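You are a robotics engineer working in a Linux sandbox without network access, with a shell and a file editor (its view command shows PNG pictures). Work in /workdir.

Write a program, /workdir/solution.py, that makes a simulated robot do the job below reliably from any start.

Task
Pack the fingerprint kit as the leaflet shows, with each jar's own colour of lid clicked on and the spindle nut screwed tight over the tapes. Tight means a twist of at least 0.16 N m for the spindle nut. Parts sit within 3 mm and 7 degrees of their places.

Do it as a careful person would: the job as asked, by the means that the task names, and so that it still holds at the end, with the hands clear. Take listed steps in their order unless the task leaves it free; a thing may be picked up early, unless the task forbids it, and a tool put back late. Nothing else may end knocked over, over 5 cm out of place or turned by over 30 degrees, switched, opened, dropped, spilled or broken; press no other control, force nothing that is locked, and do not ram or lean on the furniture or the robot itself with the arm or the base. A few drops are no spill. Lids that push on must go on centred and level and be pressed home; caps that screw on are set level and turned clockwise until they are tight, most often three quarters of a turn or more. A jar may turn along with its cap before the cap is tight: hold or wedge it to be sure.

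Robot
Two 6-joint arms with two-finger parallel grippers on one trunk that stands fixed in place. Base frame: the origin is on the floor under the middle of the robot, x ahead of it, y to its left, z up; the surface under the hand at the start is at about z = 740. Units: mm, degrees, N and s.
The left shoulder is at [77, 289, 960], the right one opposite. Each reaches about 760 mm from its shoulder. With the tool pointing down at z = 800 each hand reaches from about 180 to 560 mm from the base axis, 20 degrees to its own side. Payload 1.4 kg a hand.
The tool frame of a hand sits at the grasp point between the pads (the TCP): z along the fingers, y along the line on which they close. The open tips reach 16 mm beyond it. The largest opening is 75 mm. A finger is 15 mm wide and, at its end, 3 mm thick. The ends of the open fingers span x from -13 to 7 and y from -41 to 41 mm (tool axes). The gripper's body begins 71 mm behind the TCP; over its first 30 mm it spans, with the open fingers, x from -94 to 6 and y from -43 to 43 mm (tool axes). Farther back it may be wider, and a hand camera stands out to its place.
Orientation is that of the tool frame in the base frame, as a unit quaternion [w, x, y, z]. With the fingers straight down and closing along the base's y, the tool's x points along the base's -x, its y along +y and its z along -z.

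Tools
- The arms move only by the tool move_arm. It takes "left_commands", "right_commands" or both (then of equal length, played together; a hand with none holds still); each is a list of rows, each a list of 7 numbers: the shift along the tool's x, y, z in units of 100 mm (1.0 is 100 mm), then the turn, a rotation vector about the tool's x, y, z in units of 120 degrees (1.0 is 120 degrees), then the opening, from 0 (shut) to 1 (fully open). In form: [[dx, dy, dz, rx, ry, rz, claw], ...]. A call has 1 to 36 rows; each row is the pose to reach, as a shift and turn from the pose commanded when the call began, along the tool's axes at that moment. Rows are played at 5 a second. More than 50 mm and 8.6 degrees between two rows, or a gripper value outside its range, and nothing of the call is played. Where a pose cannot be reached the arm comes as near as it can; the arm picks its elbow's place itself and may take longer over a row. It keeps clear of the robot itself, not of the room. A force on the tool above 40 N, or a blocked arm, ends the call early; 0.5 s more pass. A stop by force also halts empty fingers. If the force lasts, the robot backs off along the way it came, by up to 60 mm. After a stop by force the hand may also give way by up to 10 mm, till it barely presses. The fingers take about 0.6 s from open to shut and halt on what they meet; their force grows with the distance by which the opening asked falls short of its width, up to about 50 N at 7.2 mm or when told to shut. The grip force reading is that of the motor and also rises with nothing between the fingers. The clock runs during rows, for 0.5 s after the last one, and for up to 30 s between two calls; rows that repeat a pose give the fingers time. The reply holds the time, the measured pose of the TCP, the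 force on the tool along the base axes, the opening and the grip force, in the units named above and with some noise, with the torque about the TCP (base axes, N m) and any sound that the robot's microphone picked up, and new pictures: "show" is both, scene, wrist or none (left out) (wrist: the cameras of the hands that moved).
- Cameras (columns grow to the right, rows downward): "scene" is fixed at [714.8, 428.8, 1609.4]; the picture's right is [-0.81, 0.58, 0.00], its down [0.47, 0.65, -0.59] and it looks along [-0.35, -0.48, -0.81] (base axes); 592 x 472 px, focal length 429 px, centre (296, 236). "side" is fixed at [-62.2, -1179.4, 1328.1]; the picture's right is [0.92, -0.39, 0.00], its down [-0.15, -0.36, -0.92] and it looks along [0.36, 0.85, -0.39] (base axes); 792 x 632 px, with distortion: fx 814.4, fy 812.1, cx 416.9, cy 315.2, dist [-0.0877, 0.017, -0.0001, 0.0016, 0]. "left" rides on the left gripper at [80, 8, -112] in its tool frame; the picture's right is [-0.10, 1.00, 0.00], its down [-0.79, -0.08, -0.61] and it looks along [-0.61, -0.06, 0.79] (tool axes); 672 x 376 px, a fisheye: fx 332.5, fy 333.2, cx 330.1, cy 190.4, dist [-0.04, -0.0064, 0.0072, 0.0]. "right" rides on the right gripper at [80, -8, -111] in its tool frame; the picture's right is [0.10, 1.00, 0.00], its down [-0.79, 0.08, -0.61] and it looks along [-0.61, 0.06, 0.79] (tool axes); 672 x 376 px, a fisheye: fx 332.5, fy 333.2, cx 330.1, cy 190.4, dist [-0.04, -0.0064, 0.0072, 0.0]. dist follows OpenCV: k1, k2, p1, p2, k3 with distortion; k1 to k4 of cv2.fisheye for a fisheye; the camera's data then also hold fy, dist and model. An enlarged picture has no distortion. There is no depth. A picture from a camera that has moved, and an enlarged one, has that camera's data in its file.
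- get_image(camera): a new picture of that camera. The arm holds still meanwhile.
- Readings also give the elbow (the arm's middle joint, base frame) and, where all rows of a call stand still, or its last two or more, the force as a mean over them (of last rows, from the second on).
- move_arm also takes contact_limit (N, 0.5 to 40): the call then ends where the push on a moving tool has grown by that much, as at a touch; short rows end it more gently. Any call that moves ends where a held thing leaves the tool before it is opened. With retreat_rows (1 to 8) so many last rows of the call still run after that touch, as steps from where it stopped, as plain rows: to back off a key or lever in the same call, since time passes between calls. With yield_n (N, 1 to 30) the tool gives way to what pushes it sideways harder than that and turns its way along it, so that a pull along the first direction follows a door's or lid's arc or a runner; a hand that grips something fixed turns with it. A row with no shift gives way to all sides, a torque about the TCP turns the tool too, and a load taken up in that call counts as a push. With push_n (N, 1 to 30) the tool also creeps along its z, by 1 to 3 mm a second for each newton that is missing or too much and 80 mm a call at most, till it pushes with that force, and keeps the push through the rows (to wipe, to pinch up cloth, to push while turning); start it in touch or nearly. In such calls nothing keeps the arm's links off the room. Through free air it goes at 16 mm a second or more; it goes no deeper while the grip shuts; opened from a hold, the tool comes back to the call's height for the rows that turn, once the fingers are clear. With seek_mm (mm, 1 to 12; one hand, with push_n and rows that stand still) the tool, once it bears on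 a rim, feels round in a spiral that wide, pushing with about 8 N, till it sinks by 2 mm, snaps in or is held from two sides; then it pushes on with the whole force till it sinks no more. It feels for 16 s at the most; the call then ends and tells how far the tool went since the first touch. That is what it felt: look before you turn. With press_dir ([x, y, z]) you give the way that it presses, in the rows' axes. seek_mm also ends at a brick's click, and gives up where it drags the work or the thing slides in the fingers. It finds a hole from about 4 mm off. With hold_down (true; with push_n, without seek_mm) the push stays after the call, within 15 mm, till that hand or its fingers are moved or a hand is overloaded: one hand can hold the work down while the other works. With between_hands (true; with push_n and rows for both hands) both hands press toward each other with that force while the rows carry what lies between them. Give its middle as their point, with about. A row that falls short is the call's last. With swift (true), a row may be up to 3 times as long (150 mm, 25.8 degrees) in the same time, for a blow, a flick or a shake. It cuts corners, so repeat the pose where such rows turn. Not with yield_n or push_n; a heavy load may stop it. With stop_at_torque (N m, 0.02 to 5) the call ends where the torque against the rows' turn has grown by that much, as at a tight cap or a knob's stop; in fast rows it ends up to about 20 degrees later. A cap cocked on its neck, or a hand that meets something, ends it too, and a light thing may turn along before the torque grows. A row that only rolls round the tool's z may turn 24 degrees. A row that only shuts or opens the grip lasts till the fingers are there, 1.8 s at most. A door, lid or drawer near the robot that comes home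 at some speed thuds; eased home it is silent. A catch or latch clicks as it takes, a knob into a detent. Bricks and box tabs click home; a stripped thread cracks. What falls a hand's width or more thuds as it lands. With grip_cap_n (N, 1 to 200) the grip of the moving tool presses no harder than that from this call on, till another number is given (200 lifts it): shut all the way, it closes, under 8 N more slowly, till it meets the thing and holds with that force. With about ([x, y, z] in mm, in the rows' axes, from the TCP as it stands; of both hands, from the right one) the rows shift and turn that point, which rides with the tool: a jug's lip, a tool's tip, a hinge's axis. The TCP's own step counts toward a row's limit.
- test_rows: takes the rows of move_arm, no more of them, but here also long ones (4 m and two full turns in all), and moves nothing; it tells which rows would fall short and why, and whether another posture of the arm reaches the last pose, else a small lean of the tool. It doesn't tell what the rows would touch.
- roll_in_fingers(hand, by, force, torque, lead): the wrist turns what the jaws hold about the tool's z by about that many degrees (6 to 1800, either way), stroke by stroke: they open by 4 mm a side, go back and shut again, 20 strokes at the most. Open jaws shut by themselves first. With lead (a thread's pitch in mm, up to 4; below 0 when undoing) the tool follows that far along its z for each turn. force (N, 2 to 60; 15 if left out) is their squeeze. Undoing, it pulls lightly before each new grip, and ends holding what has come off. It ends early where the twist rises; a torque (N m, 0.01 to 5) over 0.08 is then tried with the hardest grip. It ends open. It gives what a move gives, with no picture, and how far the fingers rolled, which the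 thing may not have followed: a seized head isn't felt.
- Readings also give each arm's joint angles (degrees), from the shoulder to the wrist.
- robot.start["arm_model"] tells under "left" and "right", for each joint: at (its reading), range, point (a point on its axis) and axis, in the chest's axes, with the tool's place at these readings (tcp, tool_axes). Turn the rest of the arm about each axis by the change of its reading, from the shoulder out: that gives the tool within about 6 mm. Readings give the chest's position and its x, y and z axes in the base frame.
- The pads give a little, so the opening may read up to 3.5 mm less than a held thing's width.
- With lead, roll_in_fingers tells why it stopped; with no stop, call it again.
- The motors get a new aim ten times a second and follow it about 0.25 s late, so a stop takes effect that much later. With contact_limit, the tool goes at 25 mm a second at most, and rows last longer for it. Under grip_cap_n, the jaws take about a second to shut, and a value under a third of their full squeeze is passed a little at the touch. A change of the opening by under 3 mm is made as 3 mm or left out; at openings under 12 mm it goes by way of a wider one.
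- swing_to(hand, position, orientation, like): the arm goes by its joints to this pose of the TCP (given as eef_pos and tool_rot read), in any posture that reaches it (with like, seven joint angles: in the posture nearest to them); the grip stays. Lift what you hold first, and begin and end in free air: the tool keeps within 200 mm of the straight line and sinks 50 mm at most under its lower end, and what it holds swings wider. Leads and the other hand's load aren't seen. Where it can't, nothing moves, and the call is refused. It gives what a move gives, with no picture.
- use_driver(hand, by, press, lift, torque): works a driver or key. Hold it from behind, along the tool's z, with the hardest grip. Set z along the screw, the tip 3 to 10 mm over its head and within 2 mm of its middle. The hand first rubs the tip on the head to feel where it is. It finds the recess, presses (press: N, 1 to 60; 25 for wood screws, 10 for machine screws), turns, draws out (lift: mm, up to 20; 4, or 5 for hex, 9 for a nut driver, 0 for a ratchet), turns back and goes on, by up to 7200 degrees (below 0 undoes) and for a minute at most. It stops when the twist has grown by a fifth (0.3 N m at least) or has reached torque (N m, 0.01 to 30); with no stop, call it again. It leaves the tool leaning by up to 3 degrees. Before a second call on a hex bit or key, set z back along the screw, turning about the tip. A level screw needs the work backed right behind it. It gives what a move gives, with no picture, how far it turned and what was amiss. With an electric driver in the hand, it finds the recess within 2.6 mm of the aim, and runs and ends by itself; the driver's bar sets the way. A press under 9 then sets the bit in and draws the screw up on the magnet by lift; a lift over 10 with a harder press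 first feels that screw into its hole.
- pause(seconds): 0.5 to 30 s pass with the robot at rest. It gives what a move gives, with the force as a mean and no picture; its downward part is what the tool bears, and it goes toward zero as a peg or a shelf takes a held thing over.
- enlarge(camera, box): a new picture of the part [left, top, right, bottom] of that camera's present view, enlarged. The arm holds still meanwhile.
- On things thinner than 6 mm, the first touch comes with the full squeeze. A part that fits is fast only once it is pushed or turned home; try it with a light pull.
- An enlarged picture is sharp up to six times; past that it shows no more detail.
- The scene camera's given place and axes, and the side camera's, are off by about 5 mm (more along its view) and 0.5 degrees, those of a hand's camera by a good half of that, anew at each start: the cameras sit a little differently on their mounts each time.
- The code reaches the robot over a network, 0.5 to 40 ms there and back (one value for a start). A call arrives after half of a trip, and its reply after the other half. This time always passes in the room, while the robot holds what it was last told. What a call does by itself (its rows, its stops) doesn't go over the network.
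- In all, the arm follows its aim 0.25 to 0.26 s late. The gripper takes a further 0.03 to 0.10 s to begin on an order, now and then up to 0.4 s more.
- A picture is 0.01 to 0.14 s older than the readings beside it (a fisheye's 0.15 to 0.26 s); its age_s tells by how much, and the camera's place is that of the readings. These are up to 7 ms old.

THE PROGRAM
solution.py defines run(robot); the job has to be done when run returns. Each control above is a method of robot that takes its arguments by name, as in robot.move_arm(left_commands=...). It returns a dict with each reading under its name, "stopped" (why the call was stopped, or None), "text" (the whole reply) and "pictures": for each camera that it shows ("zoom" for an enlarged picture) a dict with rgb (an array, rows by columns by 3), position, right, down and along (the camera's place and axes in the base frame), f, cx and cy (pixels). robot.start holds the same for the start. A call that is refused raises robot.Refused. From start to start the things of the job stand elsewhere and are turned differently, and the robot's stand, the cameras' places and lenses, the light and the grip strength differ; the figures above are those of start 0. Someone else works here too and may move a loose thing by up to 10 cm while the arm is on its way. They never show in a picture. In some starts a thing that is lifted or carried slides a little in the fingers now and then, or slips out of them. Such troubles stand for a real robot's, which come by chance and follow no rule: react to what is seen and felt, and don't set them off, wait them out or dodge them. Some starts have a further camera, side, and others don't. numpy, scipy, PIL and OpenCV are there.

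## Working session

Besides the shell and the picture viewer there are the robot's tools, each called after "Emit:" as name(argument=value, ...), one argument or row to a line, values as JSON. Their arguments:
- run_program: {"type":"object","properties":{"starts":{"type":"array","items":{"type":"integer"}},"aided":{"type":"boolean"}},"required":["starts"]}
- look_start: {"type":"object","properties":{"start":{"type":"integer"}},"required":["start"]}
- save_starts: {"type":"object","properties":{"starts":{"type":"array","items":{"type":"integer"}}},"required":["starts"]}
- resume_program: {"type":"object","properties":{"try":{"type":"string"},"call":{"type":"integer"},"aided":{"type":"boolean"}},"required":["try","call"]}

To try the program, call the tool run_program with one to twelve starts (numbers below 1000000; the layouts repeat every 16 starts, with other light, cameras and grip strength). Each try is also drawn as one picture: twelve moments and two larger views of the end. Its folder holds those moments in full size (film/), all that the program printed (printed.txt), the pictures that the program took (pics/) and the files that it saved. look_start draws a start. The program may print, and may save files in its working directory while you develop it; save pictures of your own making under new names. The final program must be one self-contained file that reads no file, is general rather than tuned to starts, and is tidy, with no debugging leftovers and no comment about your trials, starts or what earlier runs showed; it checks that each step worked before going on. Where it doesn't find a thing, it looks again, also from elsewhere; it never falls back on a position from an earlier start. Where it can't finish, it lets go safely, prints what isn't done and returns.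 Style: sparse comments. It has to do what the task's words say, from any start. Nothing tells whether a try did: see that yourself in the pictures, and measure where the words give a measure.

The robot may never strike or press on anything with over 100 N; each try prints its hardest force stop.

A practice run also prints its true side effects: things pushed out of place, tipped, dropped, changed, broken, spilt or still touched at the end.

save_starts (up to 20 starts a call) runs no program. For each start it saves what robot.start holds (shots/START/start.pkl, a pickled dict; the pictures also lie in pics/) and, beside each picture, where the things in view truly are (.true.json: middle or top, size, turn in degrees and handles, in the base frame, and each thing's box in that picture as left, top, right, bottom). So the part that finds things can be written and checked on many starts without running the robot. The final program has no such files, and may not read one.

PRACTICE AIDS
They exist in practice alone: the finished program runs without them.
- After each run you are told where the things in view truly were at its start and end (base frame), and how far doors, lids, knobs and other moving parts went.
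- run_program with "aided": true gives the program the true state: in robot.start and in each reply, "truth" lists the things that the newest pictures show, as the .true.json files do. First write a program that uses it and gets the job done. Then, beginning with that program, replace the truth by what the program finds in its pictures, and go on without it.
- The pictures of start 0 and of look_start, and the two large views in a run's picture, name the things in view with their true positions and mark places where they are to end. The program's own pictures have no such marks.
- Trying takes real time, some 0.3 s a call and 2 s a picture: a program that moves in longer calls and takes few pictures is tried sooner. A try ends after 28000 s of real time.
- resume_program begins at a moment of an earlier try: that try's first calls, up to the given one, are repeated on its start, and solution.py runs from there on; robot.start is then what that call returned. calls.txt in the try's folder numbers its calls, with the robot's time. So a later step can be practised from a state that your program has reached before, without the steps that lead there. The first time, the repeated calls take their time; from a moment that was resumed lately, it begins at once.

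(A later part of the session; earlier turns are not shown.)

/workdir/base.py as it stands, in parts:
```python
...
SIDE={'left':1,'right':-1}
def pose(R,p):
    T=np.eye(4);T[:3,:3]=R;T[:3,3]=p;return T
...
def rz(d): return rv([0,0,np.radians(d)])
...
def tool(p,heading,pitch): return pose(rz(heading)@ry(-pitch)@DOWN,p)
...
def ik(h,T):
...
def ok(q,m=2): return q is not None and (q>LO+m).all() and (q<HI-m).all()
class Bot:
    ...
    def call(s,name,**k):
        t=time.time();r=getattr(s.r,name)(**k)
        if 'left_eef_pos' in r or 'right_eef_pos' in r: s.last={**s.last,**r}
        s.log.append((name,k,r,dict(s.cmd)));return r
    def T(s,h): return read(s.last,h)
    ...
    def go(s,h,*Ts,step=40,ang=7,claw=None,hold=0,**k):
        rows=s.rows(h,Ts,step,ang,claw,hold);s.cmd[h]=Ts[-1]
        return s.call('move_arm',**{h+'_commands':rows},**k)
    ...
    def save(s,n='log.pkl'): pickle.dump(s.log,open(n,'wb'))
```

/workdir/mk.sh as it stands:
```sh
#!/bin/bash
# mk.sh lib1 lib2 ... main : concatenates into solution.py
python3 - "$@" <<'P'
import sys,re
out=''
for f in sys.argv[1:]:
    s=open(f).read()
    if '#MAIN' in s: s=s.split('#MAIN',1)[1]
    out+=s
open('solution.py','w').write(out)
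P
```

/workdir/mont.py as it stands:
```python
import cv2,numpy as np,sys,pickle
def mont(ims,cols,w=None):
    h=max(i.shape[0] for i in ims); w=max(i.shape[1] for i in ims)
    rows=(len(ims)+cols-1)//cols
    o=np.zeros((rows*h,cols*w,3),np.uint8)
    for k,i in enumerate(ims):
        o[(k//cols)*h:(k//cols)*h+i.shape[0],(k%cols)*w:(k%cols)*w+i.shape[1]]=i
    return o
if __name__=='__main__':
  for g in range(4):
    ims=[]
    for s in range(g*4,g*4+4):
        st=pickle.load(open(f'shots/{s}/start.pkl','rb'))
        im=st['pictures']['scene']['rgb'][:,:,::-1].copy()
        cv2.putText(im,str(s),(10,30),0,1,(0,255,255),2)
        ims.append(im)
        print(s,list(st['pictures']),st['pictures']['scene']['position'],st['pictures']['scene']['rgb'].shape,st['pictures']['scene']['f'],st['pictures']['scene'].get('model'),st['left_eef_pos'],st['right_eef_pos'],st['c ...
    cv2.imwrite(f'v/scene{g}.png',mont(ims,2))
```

```bash
cd /workdir; cut -c1-330 runs/005_start9/printed.txt | head -75; ls runs/005_start9/pics | head -40 | tr '\n' ' '; python3 -c "
from mont import *
import glob
fs=sorted(glob.glob('runs/005_start9/pics/*_right.png'))[1:10]
cv2.imwrite('v/a.png',mont([cv2.imread(f) for f in fs[:8]],2))
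"
```

```text
a rt 2.0 clk 2.6 err [ 1.   -2.    0.    0.78 -0.26  0.6 ] F [-4.4, -2.3, -2.2] [0.01, 0.0, 0.05] q [35.3 23.3 83.1 72.9 89.6  4.8] None
clock: 2.6
left_eef_pos: [277.6, 435.0, 992.0]
left_tool_rot: [-0.003, -0.005, 1.0, 0.002]
left_force: [0.3, 0.9, -0.4]
left_ft_torque: [-0.04, 0.02, 0.0]
left_gripper_width: 75.0
left_gripper_force: 0.0
left_joint angles: [-27.2, 5.0, 0.0, 96.6, 78.5, 90.4, -26.6]
left_elbow: [97.9, 320.0, 1223.0]
right_eef_pos: [331.0, -102.0, 950.0]
right_tool_rot: [0.004, -0.264, 0.965, 0.006]
right_force: [-4.4, -2.3, -2.2]
right_ft_torque: [0.01, 0.0, 0.05]
right_gripper_width: 75.0
right_gripper_force: 0.1
right_joint angles: [35.3, 23.3, 0.0, 83.1, 72.9, 89.6, 4.8]
right_elbow: [162.2, -228.1, 1202.0]
right joints allow a turn about the tool's z of: [110.0, -130.0]
chest position: [-0.0, 0.0, 959.9]
chest axes: [[1.0, 0.0, 0.0], [0.0, 1.0, 0.0], [0.0, 0.0, 1.0]]
{'stopped': None, 'text': 'right hand would fall short: row 2 (row 2: joint 4 at its end (1 is at the shoulder); short by 214.0 mm and 0.0 degrees; no clear posture reaches the last pose from here)', 'right hand would fall short': 'row 2 (row 2: joint 4 at its end (1 is at the shoulder); short by 214.0 mm and 0.0 degrees; no cle
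[330, -100, 900] rt 1.0 clk 3.5 err [-5.4  -3.2   2.2  -0.3   1.11  0.16] F [0.3, -1.2, 1.4] [0.02, 0.12, 0.03] q [35.7 25.2 91.7 64.2 89.6  5.5] None
[330, -100, 860] rt 1.0 clk 4.2 err [-5.   -2.4   2.3  -0.47  1.3   0.16] F [0.2, -0.4, 1.8] [0.01, 0.1, 0.05] q [35.8 28.2 96.7 56.4 89.6  5.6] None
[330, 0, 860] rt 1.2 clk 5.3 err [ 3.1   5.3  -0.3   1.29 -0.71 -0.8 ] F [-3.8, -4.7, -0.3] [0.06, -0.01, -0.04] q [47.7 43.1 72.5 62.9 89.7  3.5] None
[330, 60, 860] rt 1.2 clk 6.5 err [ 2.7   5.3  -0.2   1.42 -0.63 -1.08] F [-6.8, -8.3, -0.9] [0.07, -0.01, -0.05] q [53.6 56.8 47.6 74.  89.6 -5.3] None
[350, -100, 870] rt 1.7 clk 8.8 err [-3.   -1.4  -1.1  -0.57  1.03  1.26] F [5.7, 3.5, 0.2] [0.05, 0.11, 0.04] q [31.1 30.  92.3 58.8 90.  29.8] None
[350, -100, 880] rt 2.4 clk 11.9 err [-2.   -0.7  -1.5  -0.32  0.49 -1.78] F [5.1, 3.4, -0.2] [-0.01, 0.06, -0.03] q [ 40.1  27.1  94.4  59.1  89.9 -48.2] None
[350, -60, 870] rt 1.8 clk 14.1 err [-4.4  -3.1  -2.1  -1.11  1.22  1.9 ] F [5.1, 2.6, -0.5] [-0.02, 0.05, 0.09] q [ 39.5  15.  114.4  27.2  89.   -2.2] None
[350, -60, 870] rt 2.0 clk 17.0 err [ 2.7  -0.6  -0.8  -0.21 -0.77  0.93] F [0.6, 0.7, 0.8] [-0.02, -0.04, 0.07] q [33.6 30.5 91.1 57.9 90.6 62.7] None
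0.6433658599853516 dict_keys(['stopped', 'text', '3.15 times; it has an f, cx and cy of its own', 'pictures']) {'position': array([278.3, -28. , 980.6]), 'right': array([0.4 , 0.92, 0.  ]), 'down': array([ 0.72, -0.32,  0.62]), 'along': array([ 0.57, -0.25, -0.78]), 'f': 1047.4, 'cx': 336.3, 'cy': 422.6, 'age_s': 0.211}
0.5884325504302979 dict_keys(['stopped', 'text', 'taken', 'pictures'])
0.31278038024902344
T0 rt 2.1 clk 19.8 err [ 0.8   0.1   0.2  -0.18 -0.19 -1.57] F [-4.3, -4.7, -0.7] [-0.01, -0.03, -0.08] q [42.4 35.1 86.1 58.8 90.3  4. ] None
pause rt 1.0 clk 22.3 err [ 1.2  -0.2   0.2  -0.14 -0.29 -0.48] F [-2.7, -2.0, -0.3] [-0.08, -0.06, -0.04] q [42.4 35.1 86.1 58.8 90.3  2.9] None
0 1 [ 1.8 -0.9  0.2]  rt 0.4 clk 23.0 err [ 0.8  -0.9   0.2  -0.14 -0.29 -0.48] F [-1.3, -1.3, 0.9] [-0.02, -0.05, -0.02] q [42.3 35.1 86.1 58.8 90.3  2.8] None
0 2 [ 2.5 -0.7 -0.1]  rt 0.3 clk 23.7 err [ 0.5  -0.7  -0.1  -0.14 -0.29 -0.48] F [-5.4, -4.5, -0.5] [-0.04, -0.06, -0.06] q [42.3 35.2 85.9 58.8 90.3  2.7] None
0 3 [ 3.7 -0.4  0.8]  rt 0.3 clk 24.4 err [ 0.7  -0.4   0.8  -0.1  -0.4  -0.48] F [-5.3, -4.6, -0.5] [0.03, -0.06, -0.02] q [42.2 35.3 85.6 58.9 90.3  2.6] None
0 4 [ 4.9 -0.3  0.3]  rt 0.9 clk 25.1 err [ 0.9  -0.3   0.3  -0.14 -0.29 -0.38] F [-5.5, -3.7, -0.3] [-0.01, -0.06, -0.03] q [42.1 35.6 85.2 59.  90.3  2.5] None
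0 6 [7.1 0.2 0.3]  rt 0.4 clk 25.9 err [ 1.1   0.2   0.3  -0.14 -0.29 -0.48] F [-5.7, -4.3, -0.7] [-0.02, -0.06, -0.01] q [41.9 36.  84.5 59.3 90.3  2.4] None
0 8 [9.7 0.  0.3]  rt 0.9 clk 26.6 err [ 1.7   0.    0.3  -0.14 -0.29 -0.48] F [-5.6, -4.3, 0.3] [0.0, -0.07, -0.07] q [41.7 36.3 84.  59.4 90.3  2.2] None
0 7 [9.5 0.1 0.6]  rt 0.3 clk 27.3 err [ 2.5   0.1   0.6  -0.14 -0.29 -0.38] F [-2.3, -1.5, 0.2] [-0.01, -0.06, -0.07] q [41.7 36.3 84.  59.5 90.3  2.1] None
0 6 [ 7.8 -0.5 -0.7]  rt 0.4 clk 28.0 err [ 1.8  -0.5  -0.7  -0.32 -0.12 -0.27] F [3.6, 2.0, 1.0] [-0.01, -0.02, -0.04] q [41.8 36.3 84.3 59.5 90.3  2.1] None
0 5 [ 6.2 -0.8 -1.1]  rt 0.3 clk 28.8 err [ 1.2  -0.8  -1.1  -0.4   0.1  -0.23] F [4.2, 3.1, 0.9] [-0.02, -0.05, 0.01] q [41.9 36.2 84.6 59.4 90.3  2.1] None
0 4 [ 5.3 -1.1 -1.8]  rt 0.9 clk 29.5 err [ 1.3  -1.1  -1.8  -0.55  0.17 -0.12] F [4.4, 4.0, -0.4] [-0.03, -0.08, -0.02] q [42.  36.2 84.8 59.4 90.3  2.1] None
0 2 [ 3.3 -1.8 -2.3]  rt 0.3 clk 30.2 err [ 1.3  -1.8  -2.3  -0.73  0.34 -0.12] F [5.4, 4.2, -1.6] [-0.06, -0.02, 0.01] q [42.1 36.1 85.2 59.4 90.3  2.1] None
0 0 [ 1.3 -1.9 -1.1]  rt 0.9 clk 30.9 err [ 1.3  -1.9  -1.1  -0.73  0.34  0.24] F [6.1, 4.1, -1.2] [-0.03, 0.0, 0.01] q [42.3 35.7 85.6 59.4 90.2  2.2] None
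0 -2 [-1.4 -2.8 -1.3]  rt 0.3 clk 31.6 err [ 0.6  -2.8  -1.3  -0.81  0.56  0.35] F [6.3, 4.4, -0.7] [-0.05, 0.0, 0.04] q [42.5 35.3 86.3 59.3 90.2  2.2] None
0 0 [-0.3 -2.9 -1.1]  rt 0.9 clk 32.4 err [-0.3  -2.9  -1.1  -0.73  0.34  0.24] F [-1.6, -1.7, -1.4] [-0.04, 0.0, 0.03] q [42.4 35.3 86.1 59.2 90.2  2.2] None
1 1 [-0.8 -2.2 -1.2]  rt 0.3 clk 33.1 err [-0.8  -3.2  -1.2  -0.73  0.34  0.35] F [-1.5, -1.3, -1.3] [-0.08, 0.01, 0.01] q [42.5 35.3 86.1 59.2 90.2  2.2] None
1 2 [ 0.4 -0.1  0.1]  rt 0.3 clk 33.8 err [ 0.4  -2.1   0.1  -0.51  0.06  0.35] F [-3.6, -4.1, -0.4] [-0.06, -0.02, 0.07] q [42.6 35.4 85.7 59.3 90.2  2.2] None
1 3 [ 1.3  0.7 -0.1]  rt 0.3 clk 34.5 err [ 1.3  -2.3  -0.1  -0.25  0.03  0.39] F [-4.9, -4.8, -1.1] [-0.09, -0.04, 0.03] q [42.6 35.5 85.5 59.3 90.2  2.2] None
1 4 [1.2 1.6 0. ]  rt 0.9 clk 35.2 err [ 1.2  -2.4   0.   -0.25  0.03  0.39] F [-4.2, -5.0, 0.1] [-0.03, -0.03, 0.01] q [42.7 35.6 85.3 59.3 90.2  2.2] None
1 6 [0.8 4.7 0.9]  rt 0.3 clk 36.0 err [ 0.8  -1.3   0.9  -0.14 -0.29  0.5 ] F [-1.6, -3.2, 0.8] [-0.05, -0.05, 0.05] q [43.1 35.7 85.  59.3 90.3  2.5] None
1 8 [0.4 7.1 0.5]  rt 0.9 clk 36.7 err [ 0.4 -0.9  0.5 -0.1 -0.4  0.5] F [-4.6, -5.3, -0.6] [-0.01, -0.03, 0.04] q [43.3 35.9 84.7 59.3 90.3  2.9] None
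1 7 [0.7 6.6 0.5]  rt 0.4 clk 37.4 err [ 0.7  -0.4   0.5  -0.1  -0.4   0.39] F [1.0, 0.1, 0.9] [0.01, -0.03, 0.02] q [43.2 35.9 84.7 59.2 90.3  2.9] None
1 6 [0.8 5.9 0.1]  rt 0.4 clk 38.1 err [ 0.8  -0.1   0.1  -0.1  -0.4   0.35] F [1.4, 1.5, 1.1] [-0.02, 0.01, 0.04] q [43.2 35.9 84.8 59.2 90.3  2.9] None
1 5 [ 0.8  4.7 -0.1]  rt 0.3 clk 38.9 err [ 0.8  -0.3  -0.1  -0.28 -0.23  0.24] F [2.5, 2.1, 0.0] [-0.05, 0.02, 0.0] q [43.1 35.8 85.  59.2 90.3  2.8] None
1 4 [-0.4  2.8 -1.3]  rt 0.9 clk 39.6 err [-0.4  -1.2  -1.3  -0.55  0.17  0.13] F [3.1, 3.2, -0.5] [0.0, 0.01, 0.02] q [42.9 35.8 85.4 59.2 90.3  2.8] None
1 2 [-0.7  1.2 -1.5]  rt 0.4 clk 40.3 err [-0.7  -0.8  -1.5  -0.55  0.17 -0.01] F [5.1, 4.7, -1.6] [0.01, 0.01, -0.01] q [42.8 35.7 85.7 59.2 90.3  2.8] None
1 0 [-0.9 -1.8 -1.7]  rt 0.9 clk 41.0 err [-0.9  -1.8  -1.7  -0.59  0.27 -0.27] F [5.3, 3.3, -0.4] [-0.03, 0.03, -0.03] q [42.5 35.3 86.3 59.  90.3  2.8] None
1 -2 [-0.9 -2.7 -0.9]  rt 0.3 clk 41.7 err [-0.9  -0.7  -0.9  -0.55  0.17 -0.38] F [4.4, 5.6, -0.5] [-0.02, 0.02, -0.01] q [42.4 35.1 86.5 59.  90.3  2.8] None
1 0 [-1.6 -2.1 -1.3]  rt 0.9 clk 42.5 err [-1.6  -2.1  -1.3  -0.59  0.27 -0.23] F [-1.0, -2.2, -1.3] [-0.02, 0.0, 0.01] q [42.5 35.1 86.5 59.  90.3  2.8] None
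2 1 [-0.4 -0.6 -0.1]  rt 0.3 clk 43.2 err [-0.4  -0.6  -1.1  -0.36 -0.01 -0.23] F [-1.9, -1.7, -1.9] [-0.03, 0.01, 0.0] q [42.6 35.1 86.2 59.  90.3  2.8] None
2 2 [ 0.1 -0.4  0.4]  rt 0.3 clk 43.9 err [ 0.1  -0.4  -1.6  -0.36 -0.01 -0.23] F [-0.9, -1.5, -2.2] [0.0, 0.02, 0.01] q [42.5 35.1 86.1 59.  90.3  2.8] None
2 3 [ 0.1 -0.4  0.5]  rt 0.3 clk 44.6 err [ 0.1  -0.4  -2.5  -0.32 -0.12 -0.23] F [-1.9, -0.1, -2.2] [0.0, -0.03, 0.01] q [42.5 35.1 86.1 59.  90.3  2.8] None
2 4 [ 0.2 -0.4  0.9]  rt 0.9 clk 45.3 err [ 0.2  -0.4  -3.1  -0.32 -0.12 -0.23] F [0.3, -0.1, -2.8] [0.02, -0.06, 0.0] q [42.5 35.  86.  59.1 90.3  2.8] None
2 6 [0.5 0.1 2.7]  rt 0.4 clk 46.1 err [ 0.5   0.1  -3.3  -0.32 -0.12 -0.23] F [0.8, 0.3, -3.0] [0.03, -0.09, -0.05] q [42.6 35.  85.7 59.4 90.3  2.8] None
2 8 [0.6 0.7 4.9]  rt 0.9 clk 46.8 err [ 0.6   0.7  -3.1  -0.18 -0.19 -0.23] F [2.1, 1.9, -3.2] [0.04, -0.03, 0.02] q [42.6 34.9 85.3 59.8 90.3  2.8] None
2 7 [0.6 0.3 4.8]  rt 0.3 clk 47.5 err [ 0.6   0.3  -2.2  -0.18 -0.19 -0.23] F [4.9, 3.7, 1.4] [0.01, -0.06, -0.04] q [42.6 34.8 85.4 59.8 90.3  2.8] None
2 6 [0.6 0.3 4.8]  rt 0.4 clk 48.2 err [ 0.6   0.3  -1.2  -0.18 -0.19 -0.23] F [4.1, 4.2, 0.0] [0.05, -0.06, -0.01] q [42.6 34.8 85.4 59.8 90.3  2.8] None
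2 5 [ 0.1 -0.6  3.9]  rt 0.3 clk 49.0 err [ 0.1  -0.6  -1.1  -0.36 -0.01 -0.23] F [3.9, 3.6, -1.0] [-0.03, 0.03, -0.01] q [42.6 34.8 85.6 59.8 90.3  2.8] None
2 4 [-0.8 -0.7  3.2]  rt 0.9 clk 49.7 err [-0.8  -0.7  -0.8  -0.51  0.06 -0.23] F [2.8, 2.0, 0.1] [-0.02, 0.01, -0.02] q [42.6 34.9 85.8 59.7 90.3  2.8] None
2 2 [-1.  -1.3  2. ]  rt 0.4 clk 50.4 err [-1.   -1.3   0.   -0.51  0.06 -0.23] F [1.9, 2.1, 1.7] [-0.05, 0.02, -0.02] q [42.5 34.9 86.1 59.4 90.3  2.8] None
2 0 [-1.  -1.   0.9]  rt 0.9 clk 51.1 err [-1.   -1.    0.9  -0.36 -0.01 -0.23] F [0.9, 0.6, 1.2] [-0.04, 0.05, -0.05] q [42.6 34.9 86.3 59.1 90.3  2.8] None
000_left.json 000_left.png 000_right.json 000_right.png 000_scene.json 000_scene.png 000_side.json 000_side.png 001_right.json 001_right.png 003_right.json 003_right.png 004_right.json 004_right.png 005_right.json 005_right.png 007_right.json 007_right.png 008_right.json 008_right.png 009_right.json 009_right.png 011_right.json 011_right.png 012_right.json 012_right.png 014_zoom.json 014_zoom.png 015_right.json 015_right.png 016_scene.json 016_scene.png 017_right.json 017_right.png 023_right.json 023_right.png 025_right.json 025_right.png 030_right.json 030_right.png 
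```

View /workdir/v/a.png

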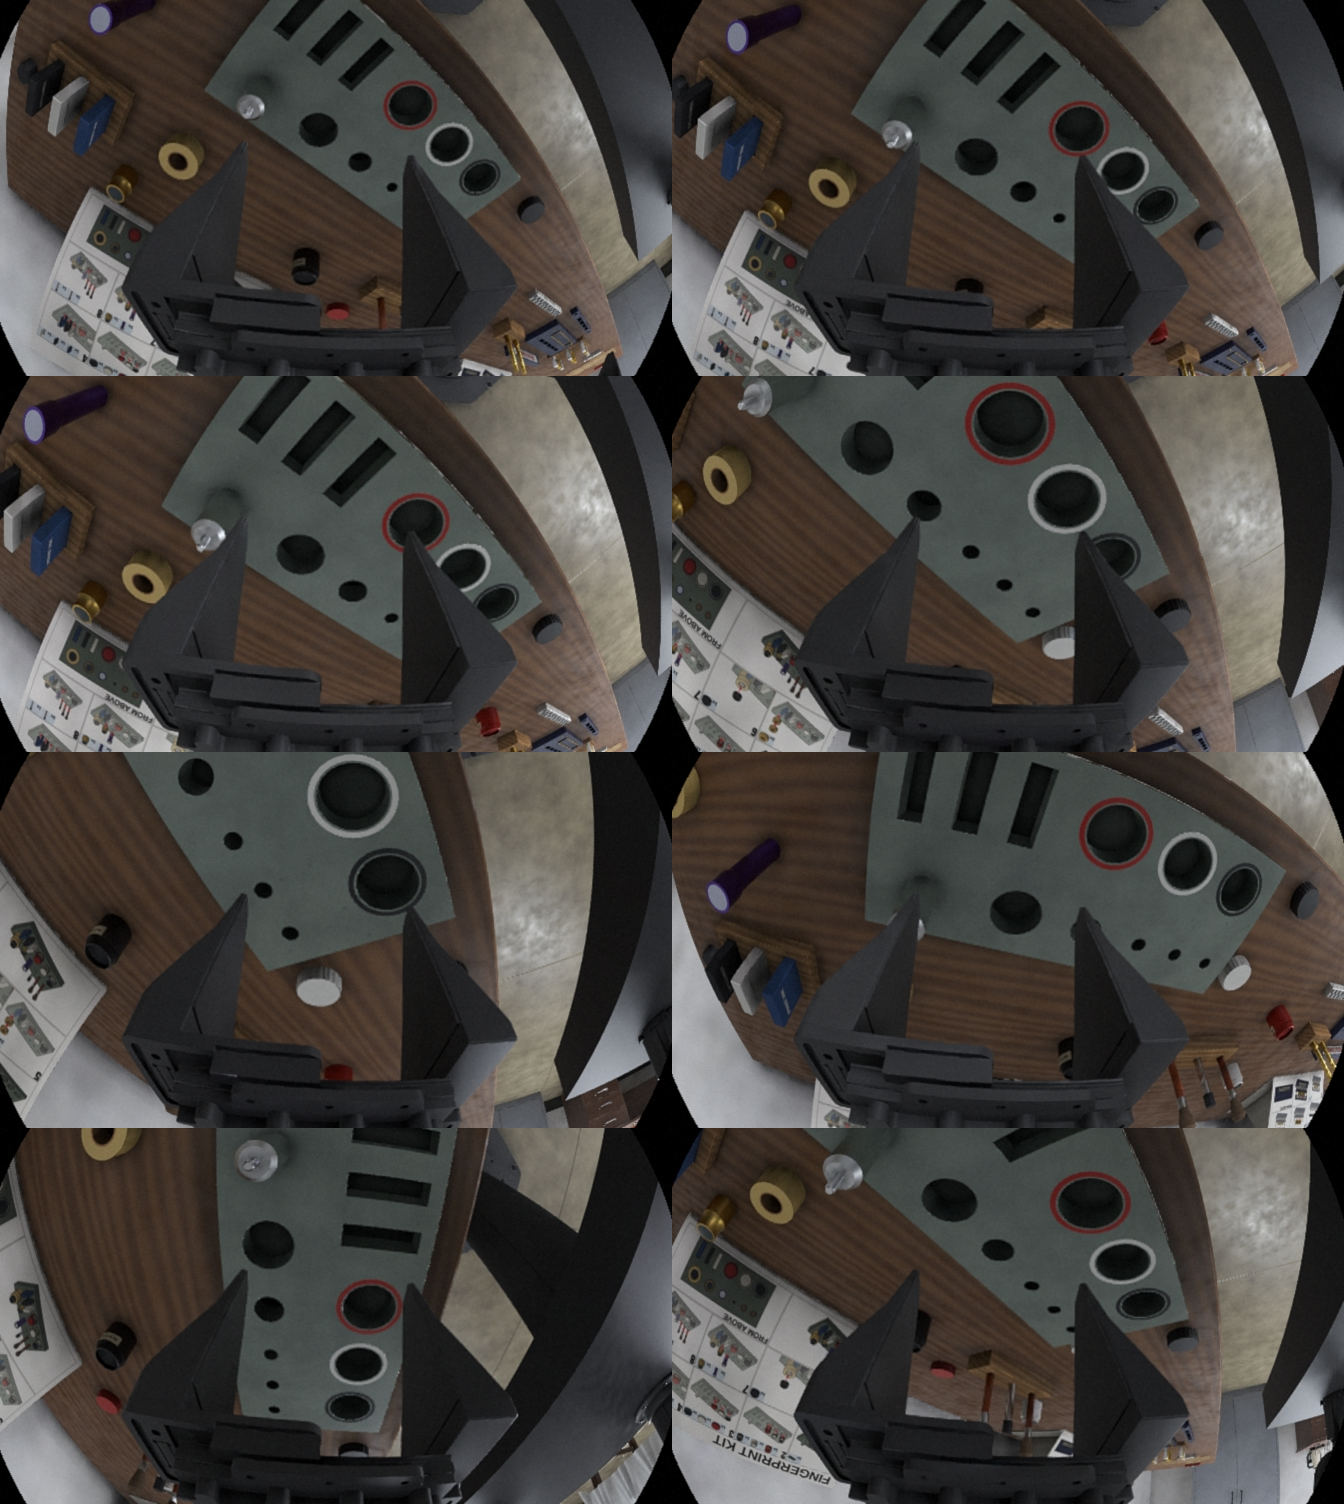

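```bash
cd /workdir; cat > cam.py <<'E'
from base import *
#MAIN
class Cam:
    def __init__(s,p,T=None):
        s.p=p;s.rgb=p['rgb'];s.h,s.w=s.rgb.shape[:2]
        R=np.array([p['right'],p['down'],p['along']],float).T
        u,_,vt=np.linalg.svd(R)
        s.T=pose(u@vt,p['position']) if T is None else T
        s.f=np.array([p['f'],p.get('fy',p['f'])]);s.c=np.array([p['cx'],p['cy']],float)-0.5*OFF
        s.model=p.get('model');s.k=np.array(p['dist'],float) if s.model else None
    def local(s,X):
        z=X[...,2:3];xy=X[...,:2]
        if s.model=='fisheye':
            r=np.maximum(np.linalg.norm(xy,axis=-1,keepdims=True),1e-9);t=np.arctan2(r,z);t2=t*t;k=s.k
            m=xy/r*t*(1+t2*(k[0]+t2*(k[1]+t2*(k[2]+t2*k[3]))))
        else:
            m=xy/np.maximum(z,1e-3)
            if s.model:
                k=s.k;x,y=m[...,0],m[...,1];r2=np.minimum(x*x+y*y,1.5);g=1+r2*(k[0]+r2*(k[1]+r2*k[4]))
                m=np.stack([x*g+2*k[2]*x*y+k[3]*(r2+2*x*x),y*g+k[2]*(r2+2*y*y)+2*k[3]*x*y],-1)
        return m*s.f+s.c
    def px(s,P): return s.local((np.asarray(P,float)-s.T[:3,3])@s.T[:3,:3])
    def ray(s,uv):
        uv=np.asarray(uv,float);m=(uv-s.c)/s.f
        if s.model=='fisheye':
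            r=np.maximum(np.linalg.norm(m,axis=-1,keepdims=True),1e-9);t=r.copy();k=s.k
            for _ in range(8):
                t2=t*t;t=r/(1+t2*(k[0]+t2*(k[1]+t2*(k[2]+t2*k[3]))))
            d=np.concatenate([m/r*np.sin(t),np.cos(t)],-1)
        else:
            d=np.concatenate([m,np.ones_like(m[...,:1])],-1)
            for _ in range(6 if s.model else 0): d[...,:2]+=(uv-s.local(d))/s.f
            d/=np.linalg.norm(d,axis=-1,keepdims=True)
        return d@s.T[:3,:3].T
    def hit(s,uv,z):
        d=s.ray(uv);o=s.T[:3,3];return o+d*((z-o[2])/d[...,2:3])
    def sample(s,P,im=None):
        uv=s.px(P).astype(np.float32)
        return cv2.remap(s.rgb if im is None else im,uv[...,0],uv[...,1],cv2.INTER_LINEAR)
OFF=1
def loadpic(f):
    import json
    p=json.load(open(f[:-4]+'.json'));p['rgb']=cv2.imread(f)[:,:,::-1].copy();return p
E
python3 -c "
from cam import *
from mont import mont
ims=[]
for f in ['runs/003_start0/pics/007_zoom.png','runs/003_start0/pics/008_zoom.png']:
    c=Cam(loadpic(f))
    X,Y=np.meshgrid(np.arange(-200,200,1/3),np.arange(100,-100,-1/3))
    P=np.stack([X,Y,0*X+770],-1)@rz(5).T+[383,-36,0]
    im=c.sample(P)[:,:,::-1].copy()
    for x in range(-200,200,20): cv2.line(im,((x+200)*3,0),((x+200)*3,600),(0,255,255),1 if x else 2)
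    for y in range(-100,100,20): cv2.line(im,(0,(100-y)*3),(1200,(100-y)*3),(0,255,255),1 if y else 2)
    ims.append(im)
cv2.imwrite('v/a.png',mont(ims,1))
"
```

```text
(no output)
```

View /workdir/v/a.png

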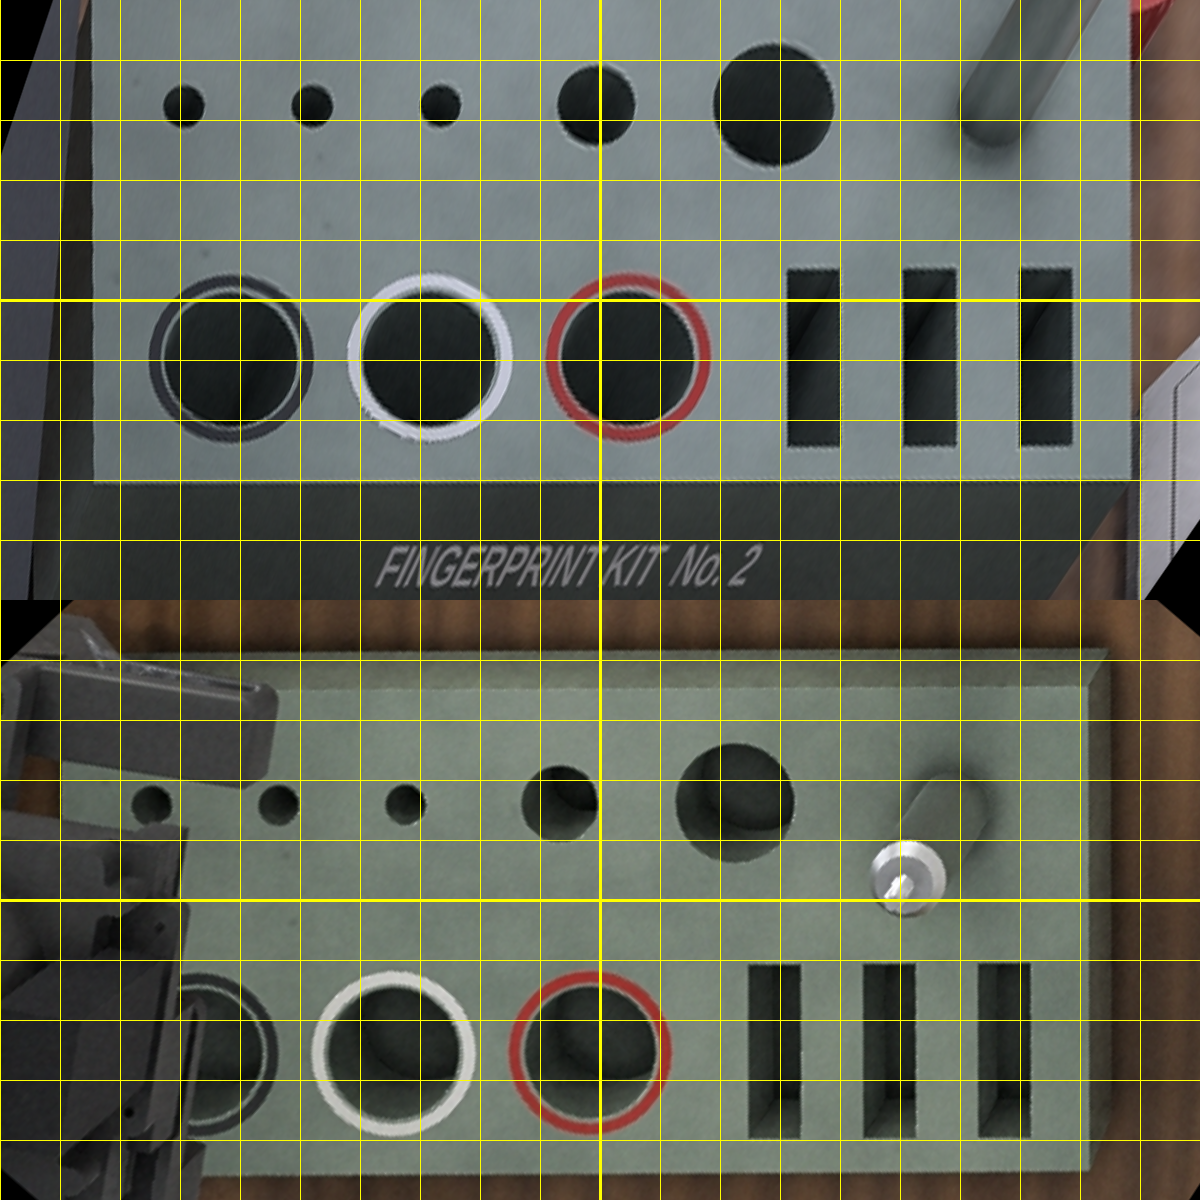

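```bash
cd /workdir; python3 -c "
import json,glob
S={}
for f in glob.glob('shots/*/pics/*.true.json'):
    for t in json.load(open(f))['things']: S.setdefault(t['name'],set()).add((tuple(t['size']),tuple(t['foot_top_z'])))
for k,v in S.items(): print(k,v)
"
cat > exp.py <<'E'
from cam import *
#MAIN
def run(robot):
    b=Bot(robot)
    tr=robot.start['truth']
    print(type(tr),len(tr),tr if len(str(tr))<300 else str(tr)[:300])
    def zoom(h,P,r,name):
        c=Cam(b.call('get_image',camera=h)['pictures'][h]) if h in SIDE else Cam(robot.start['pictures'][h])
        u,v=c.px(P);k=c.f[0]*r/np.linalg.norm(P-c.T[:3,3])
        a=c.w/c.h
        box=[max(0,u-k*a),max(0,v-k),min(c.w,u+k*a),min(c.h,v+k)]
        try:
            p=b.call('enlarge',camera=h,box=[float(x) for x in box])['pictures']['zoom']
            cv2.imwrite(name+'.png',p['rgb'][:,:,::-1]);pickle.dump(p,open(name+'.pkl','wb'))
        except robot.Refused as e: print('ref',name,e)
    for h in SIDE:
        for c in ('scene','side'): zoom(c,b.T(h)[:3,3]+[0,0,100],190,f'hand_{h}_{c}')
    b.go('left',tool([250,450,1000],0,0));b.go('right',tool([250,-500,1000],0,0))
    things=tr['things'] if isinstance(tr,dict) else tr
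    for i,t in enumerate(things):
        P=np.array(t['centre'],float)
        for c in ('side',): zoom(c,P,190 if i==0 else 60,f'z{i}_{c}')
    for i,t in enumerate(things):
        if i==0: continue
        P=np.array(t['centre'],float);h='left' if P[1]>0 else 'right'
        if t['name']=='card pack' and i==8: continue
        d=P[:2]-[60,300*SIDE[h]];az=np.degrees(np.arctan2(d[1],d[0]));u=np.r_[d/np.linalg.norm(d),0]
        T=tool(P*[1,1,0]-u*100+[0,0,max(900,P[2]+100)],az,35)
        if not ok(ik(h,T)): print('skip',i);continue
        b.go(h,T)
        zoom(h,P,max(t['size'])*.65+15,f'h{i}')
    b.go('left',tool([250,450,1000],0,0))
    for k,(p,hd,pi) in enumerate([([350,-170,900],20,35),([330,-90,900],20,0),([330,60,900],40,0)]):
        b.go('right',tool(p,hd,pi),show='wrist')
        for j,P in enumerate([[420,-144,810],[338,-85,770],[420,80,770],[338,60,770]]): zoom('right',np.array(P,float),55,f'c{k}{j}')
    b.save()
E
./mk.sh base.py cam.py exp.py
```

```text
kit caddy {((340.0, 160.0, 96.0), (740.0, 836.0))}
powder jar {((42.0, 42.0, 46.0), (740.0, 786.0))}
powder brush {((24.0, 24.0, 134.0), (746.0, 880.0))}
magnetic wand {((16.0, 16.0, 102.0), (746.0, 848.0))}
card pack {((16.0, 56.0, 66.0), (748.0, 814.0))}
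ink box {((16.0, 56.0, 66.0), (748.0, 814.0))}
ultraviolet torch {((29.0, 29.0, 86.0), (740.0, 826.0))}
brass loupe {((38.0, 38.0, 44.0), (740.0, 784.0))}
lifting tape roll {((54.0, 54.0, 24.0), (740.0, 764.0))}
jar lid {((44.0, 44.0, 15.0), (740.0, 755.0))}
```

Emit:
run_program(
  starts=[6],
  aided=true,
)

```text
start 6: the program ran to its end; ended at 33 s after 86 calls; force stops 0; side effects: none; picture: runs/006_start6/film.png
truly, at the start (base frame, mm): kit caddy middle [379.0, -19.0, 788.0], turned -86.0 degrees; powder jar middle [192.0, 162.0, 763.0], turned 1.0 degrees; powder jar middle [284.0, 269.0, 763.0], turned 175.0 degrees; powder jar middle [394.0, 439.0, 763.0], turned 25.0 degrees; powder brush middle [376.0, 334.0, 813.0], turned -94.0 degrees; powder brush middle [369.0, 230.0, 813.0], turned -94.0 degrees; magnetic wand middle [372.0, 282.0, 797.0], turned -94.0 degrees; card pack middle [467.0, -299.0, 781.0], turned -120.0 degrees; card pack middle [443.0, -341.0, 781.0], turned -120.0 degrees; ink box middle [492.0, -258.0, 781.0], turned -120.0 degrees; ultraviolet torch middle [306.0, -456.0, 783.0], turned 93.0 degrees; brass loupe middle [524.0, -111.0, 762.0], turned 70.0 degrees; lifting tape roll middle [229.0, -155.0, 752.0], turned -93.0 degrees; lifting tape roll middle [203.0, -259.0, 752.0], turned 31.0 degrees; jar lid middle [204.0, 299.0, 747.0], turned 15.0 degrees; jar lid middle [534.0, 183.0, 747.0], turned -10.0 degrees
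truly, at the end (base frame, mm): kit caddy middle [379.0, -19.0, 788.0], turned -86.0 degrees; powder jar middle [192.0, 162.0, 763.0], turned 1.0 degrees; powder jar middle [284.0, 269.0, 763.0], turned 175.0 degrees; powder jar middle [394.0, 439.0, 763.0], turned 25.0 degrees; powder brush middle [383.0, 336.0, 813.0], turned -95.0 degrees; powder brush middle [369.0, 230.0, 813.0], turned -94.0 degrees; magnetic wand middle [372.0, 282.0, 797.0], turned -94.0 degrees; card pack middle [467.0, -299.0, 781.0], turned -120.0 degrees; card pack middle [443.0, -341.0, 781.0], turned -120.0 degrees; ink box middle [492.0, -258.0, 781.0], turned -120.0 degrees; ultraviolet torch middle [306.0, -456.0, 783.0], turned 93.0 degrees; brass loupe middle [524.0, -111.0, 762.0], turned 70.0 degrees; lifting tape roll middle [229.0, -155.0, 752.0], turned -93.0 degrees; lifting tape roll middle [203.0, -259.0, 752.0], turned 31.0 degrees; jar lid middle [204.0, 299.0, 747.0], turned 15.0 degrees; jar lid middle [534.0, 183.0, 747.0], turned -10.0 degrees
<class 'list'> 16 [{'name': 'kit caddy', 'centre': [379.0, -19.0, 788.0], 'size': [340.0, 160.0, 96.0], 'yaw': -86.0, 'tilt': 0, 'foot_top_z': [740.0, 836.0]}, {'name': 'powder jar', 'centre': [192.0, 162.0, 763.0], 'size': [42.0, 42.0, 46.0], 'yaw': 1.0, 'tilt': 0, 'foot_top_z': [740.0, 786.0]}, {'name': 'powder jar
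skip 13
skip 14
ref c21 -11.531466934179804 is not a number from 0 to 376
```

```bash
cd /workdir; python3 -c "
from mont import *
d='runs/006_start6/'
cv2.imwrite('v/a.png',mont([cv2.imread(d+f'hand_{h}_{c}.png') for c in ('side','scene') for h in ('left','right')],2))
cv2.imwrite('v/b.png',mont([cv2.imread(d+f'h{i}.png')[:,100:572] for i in (1,2,3,4,6,7,10,11,12,15,9,5)],4))
"
```

```text
(no output)
```

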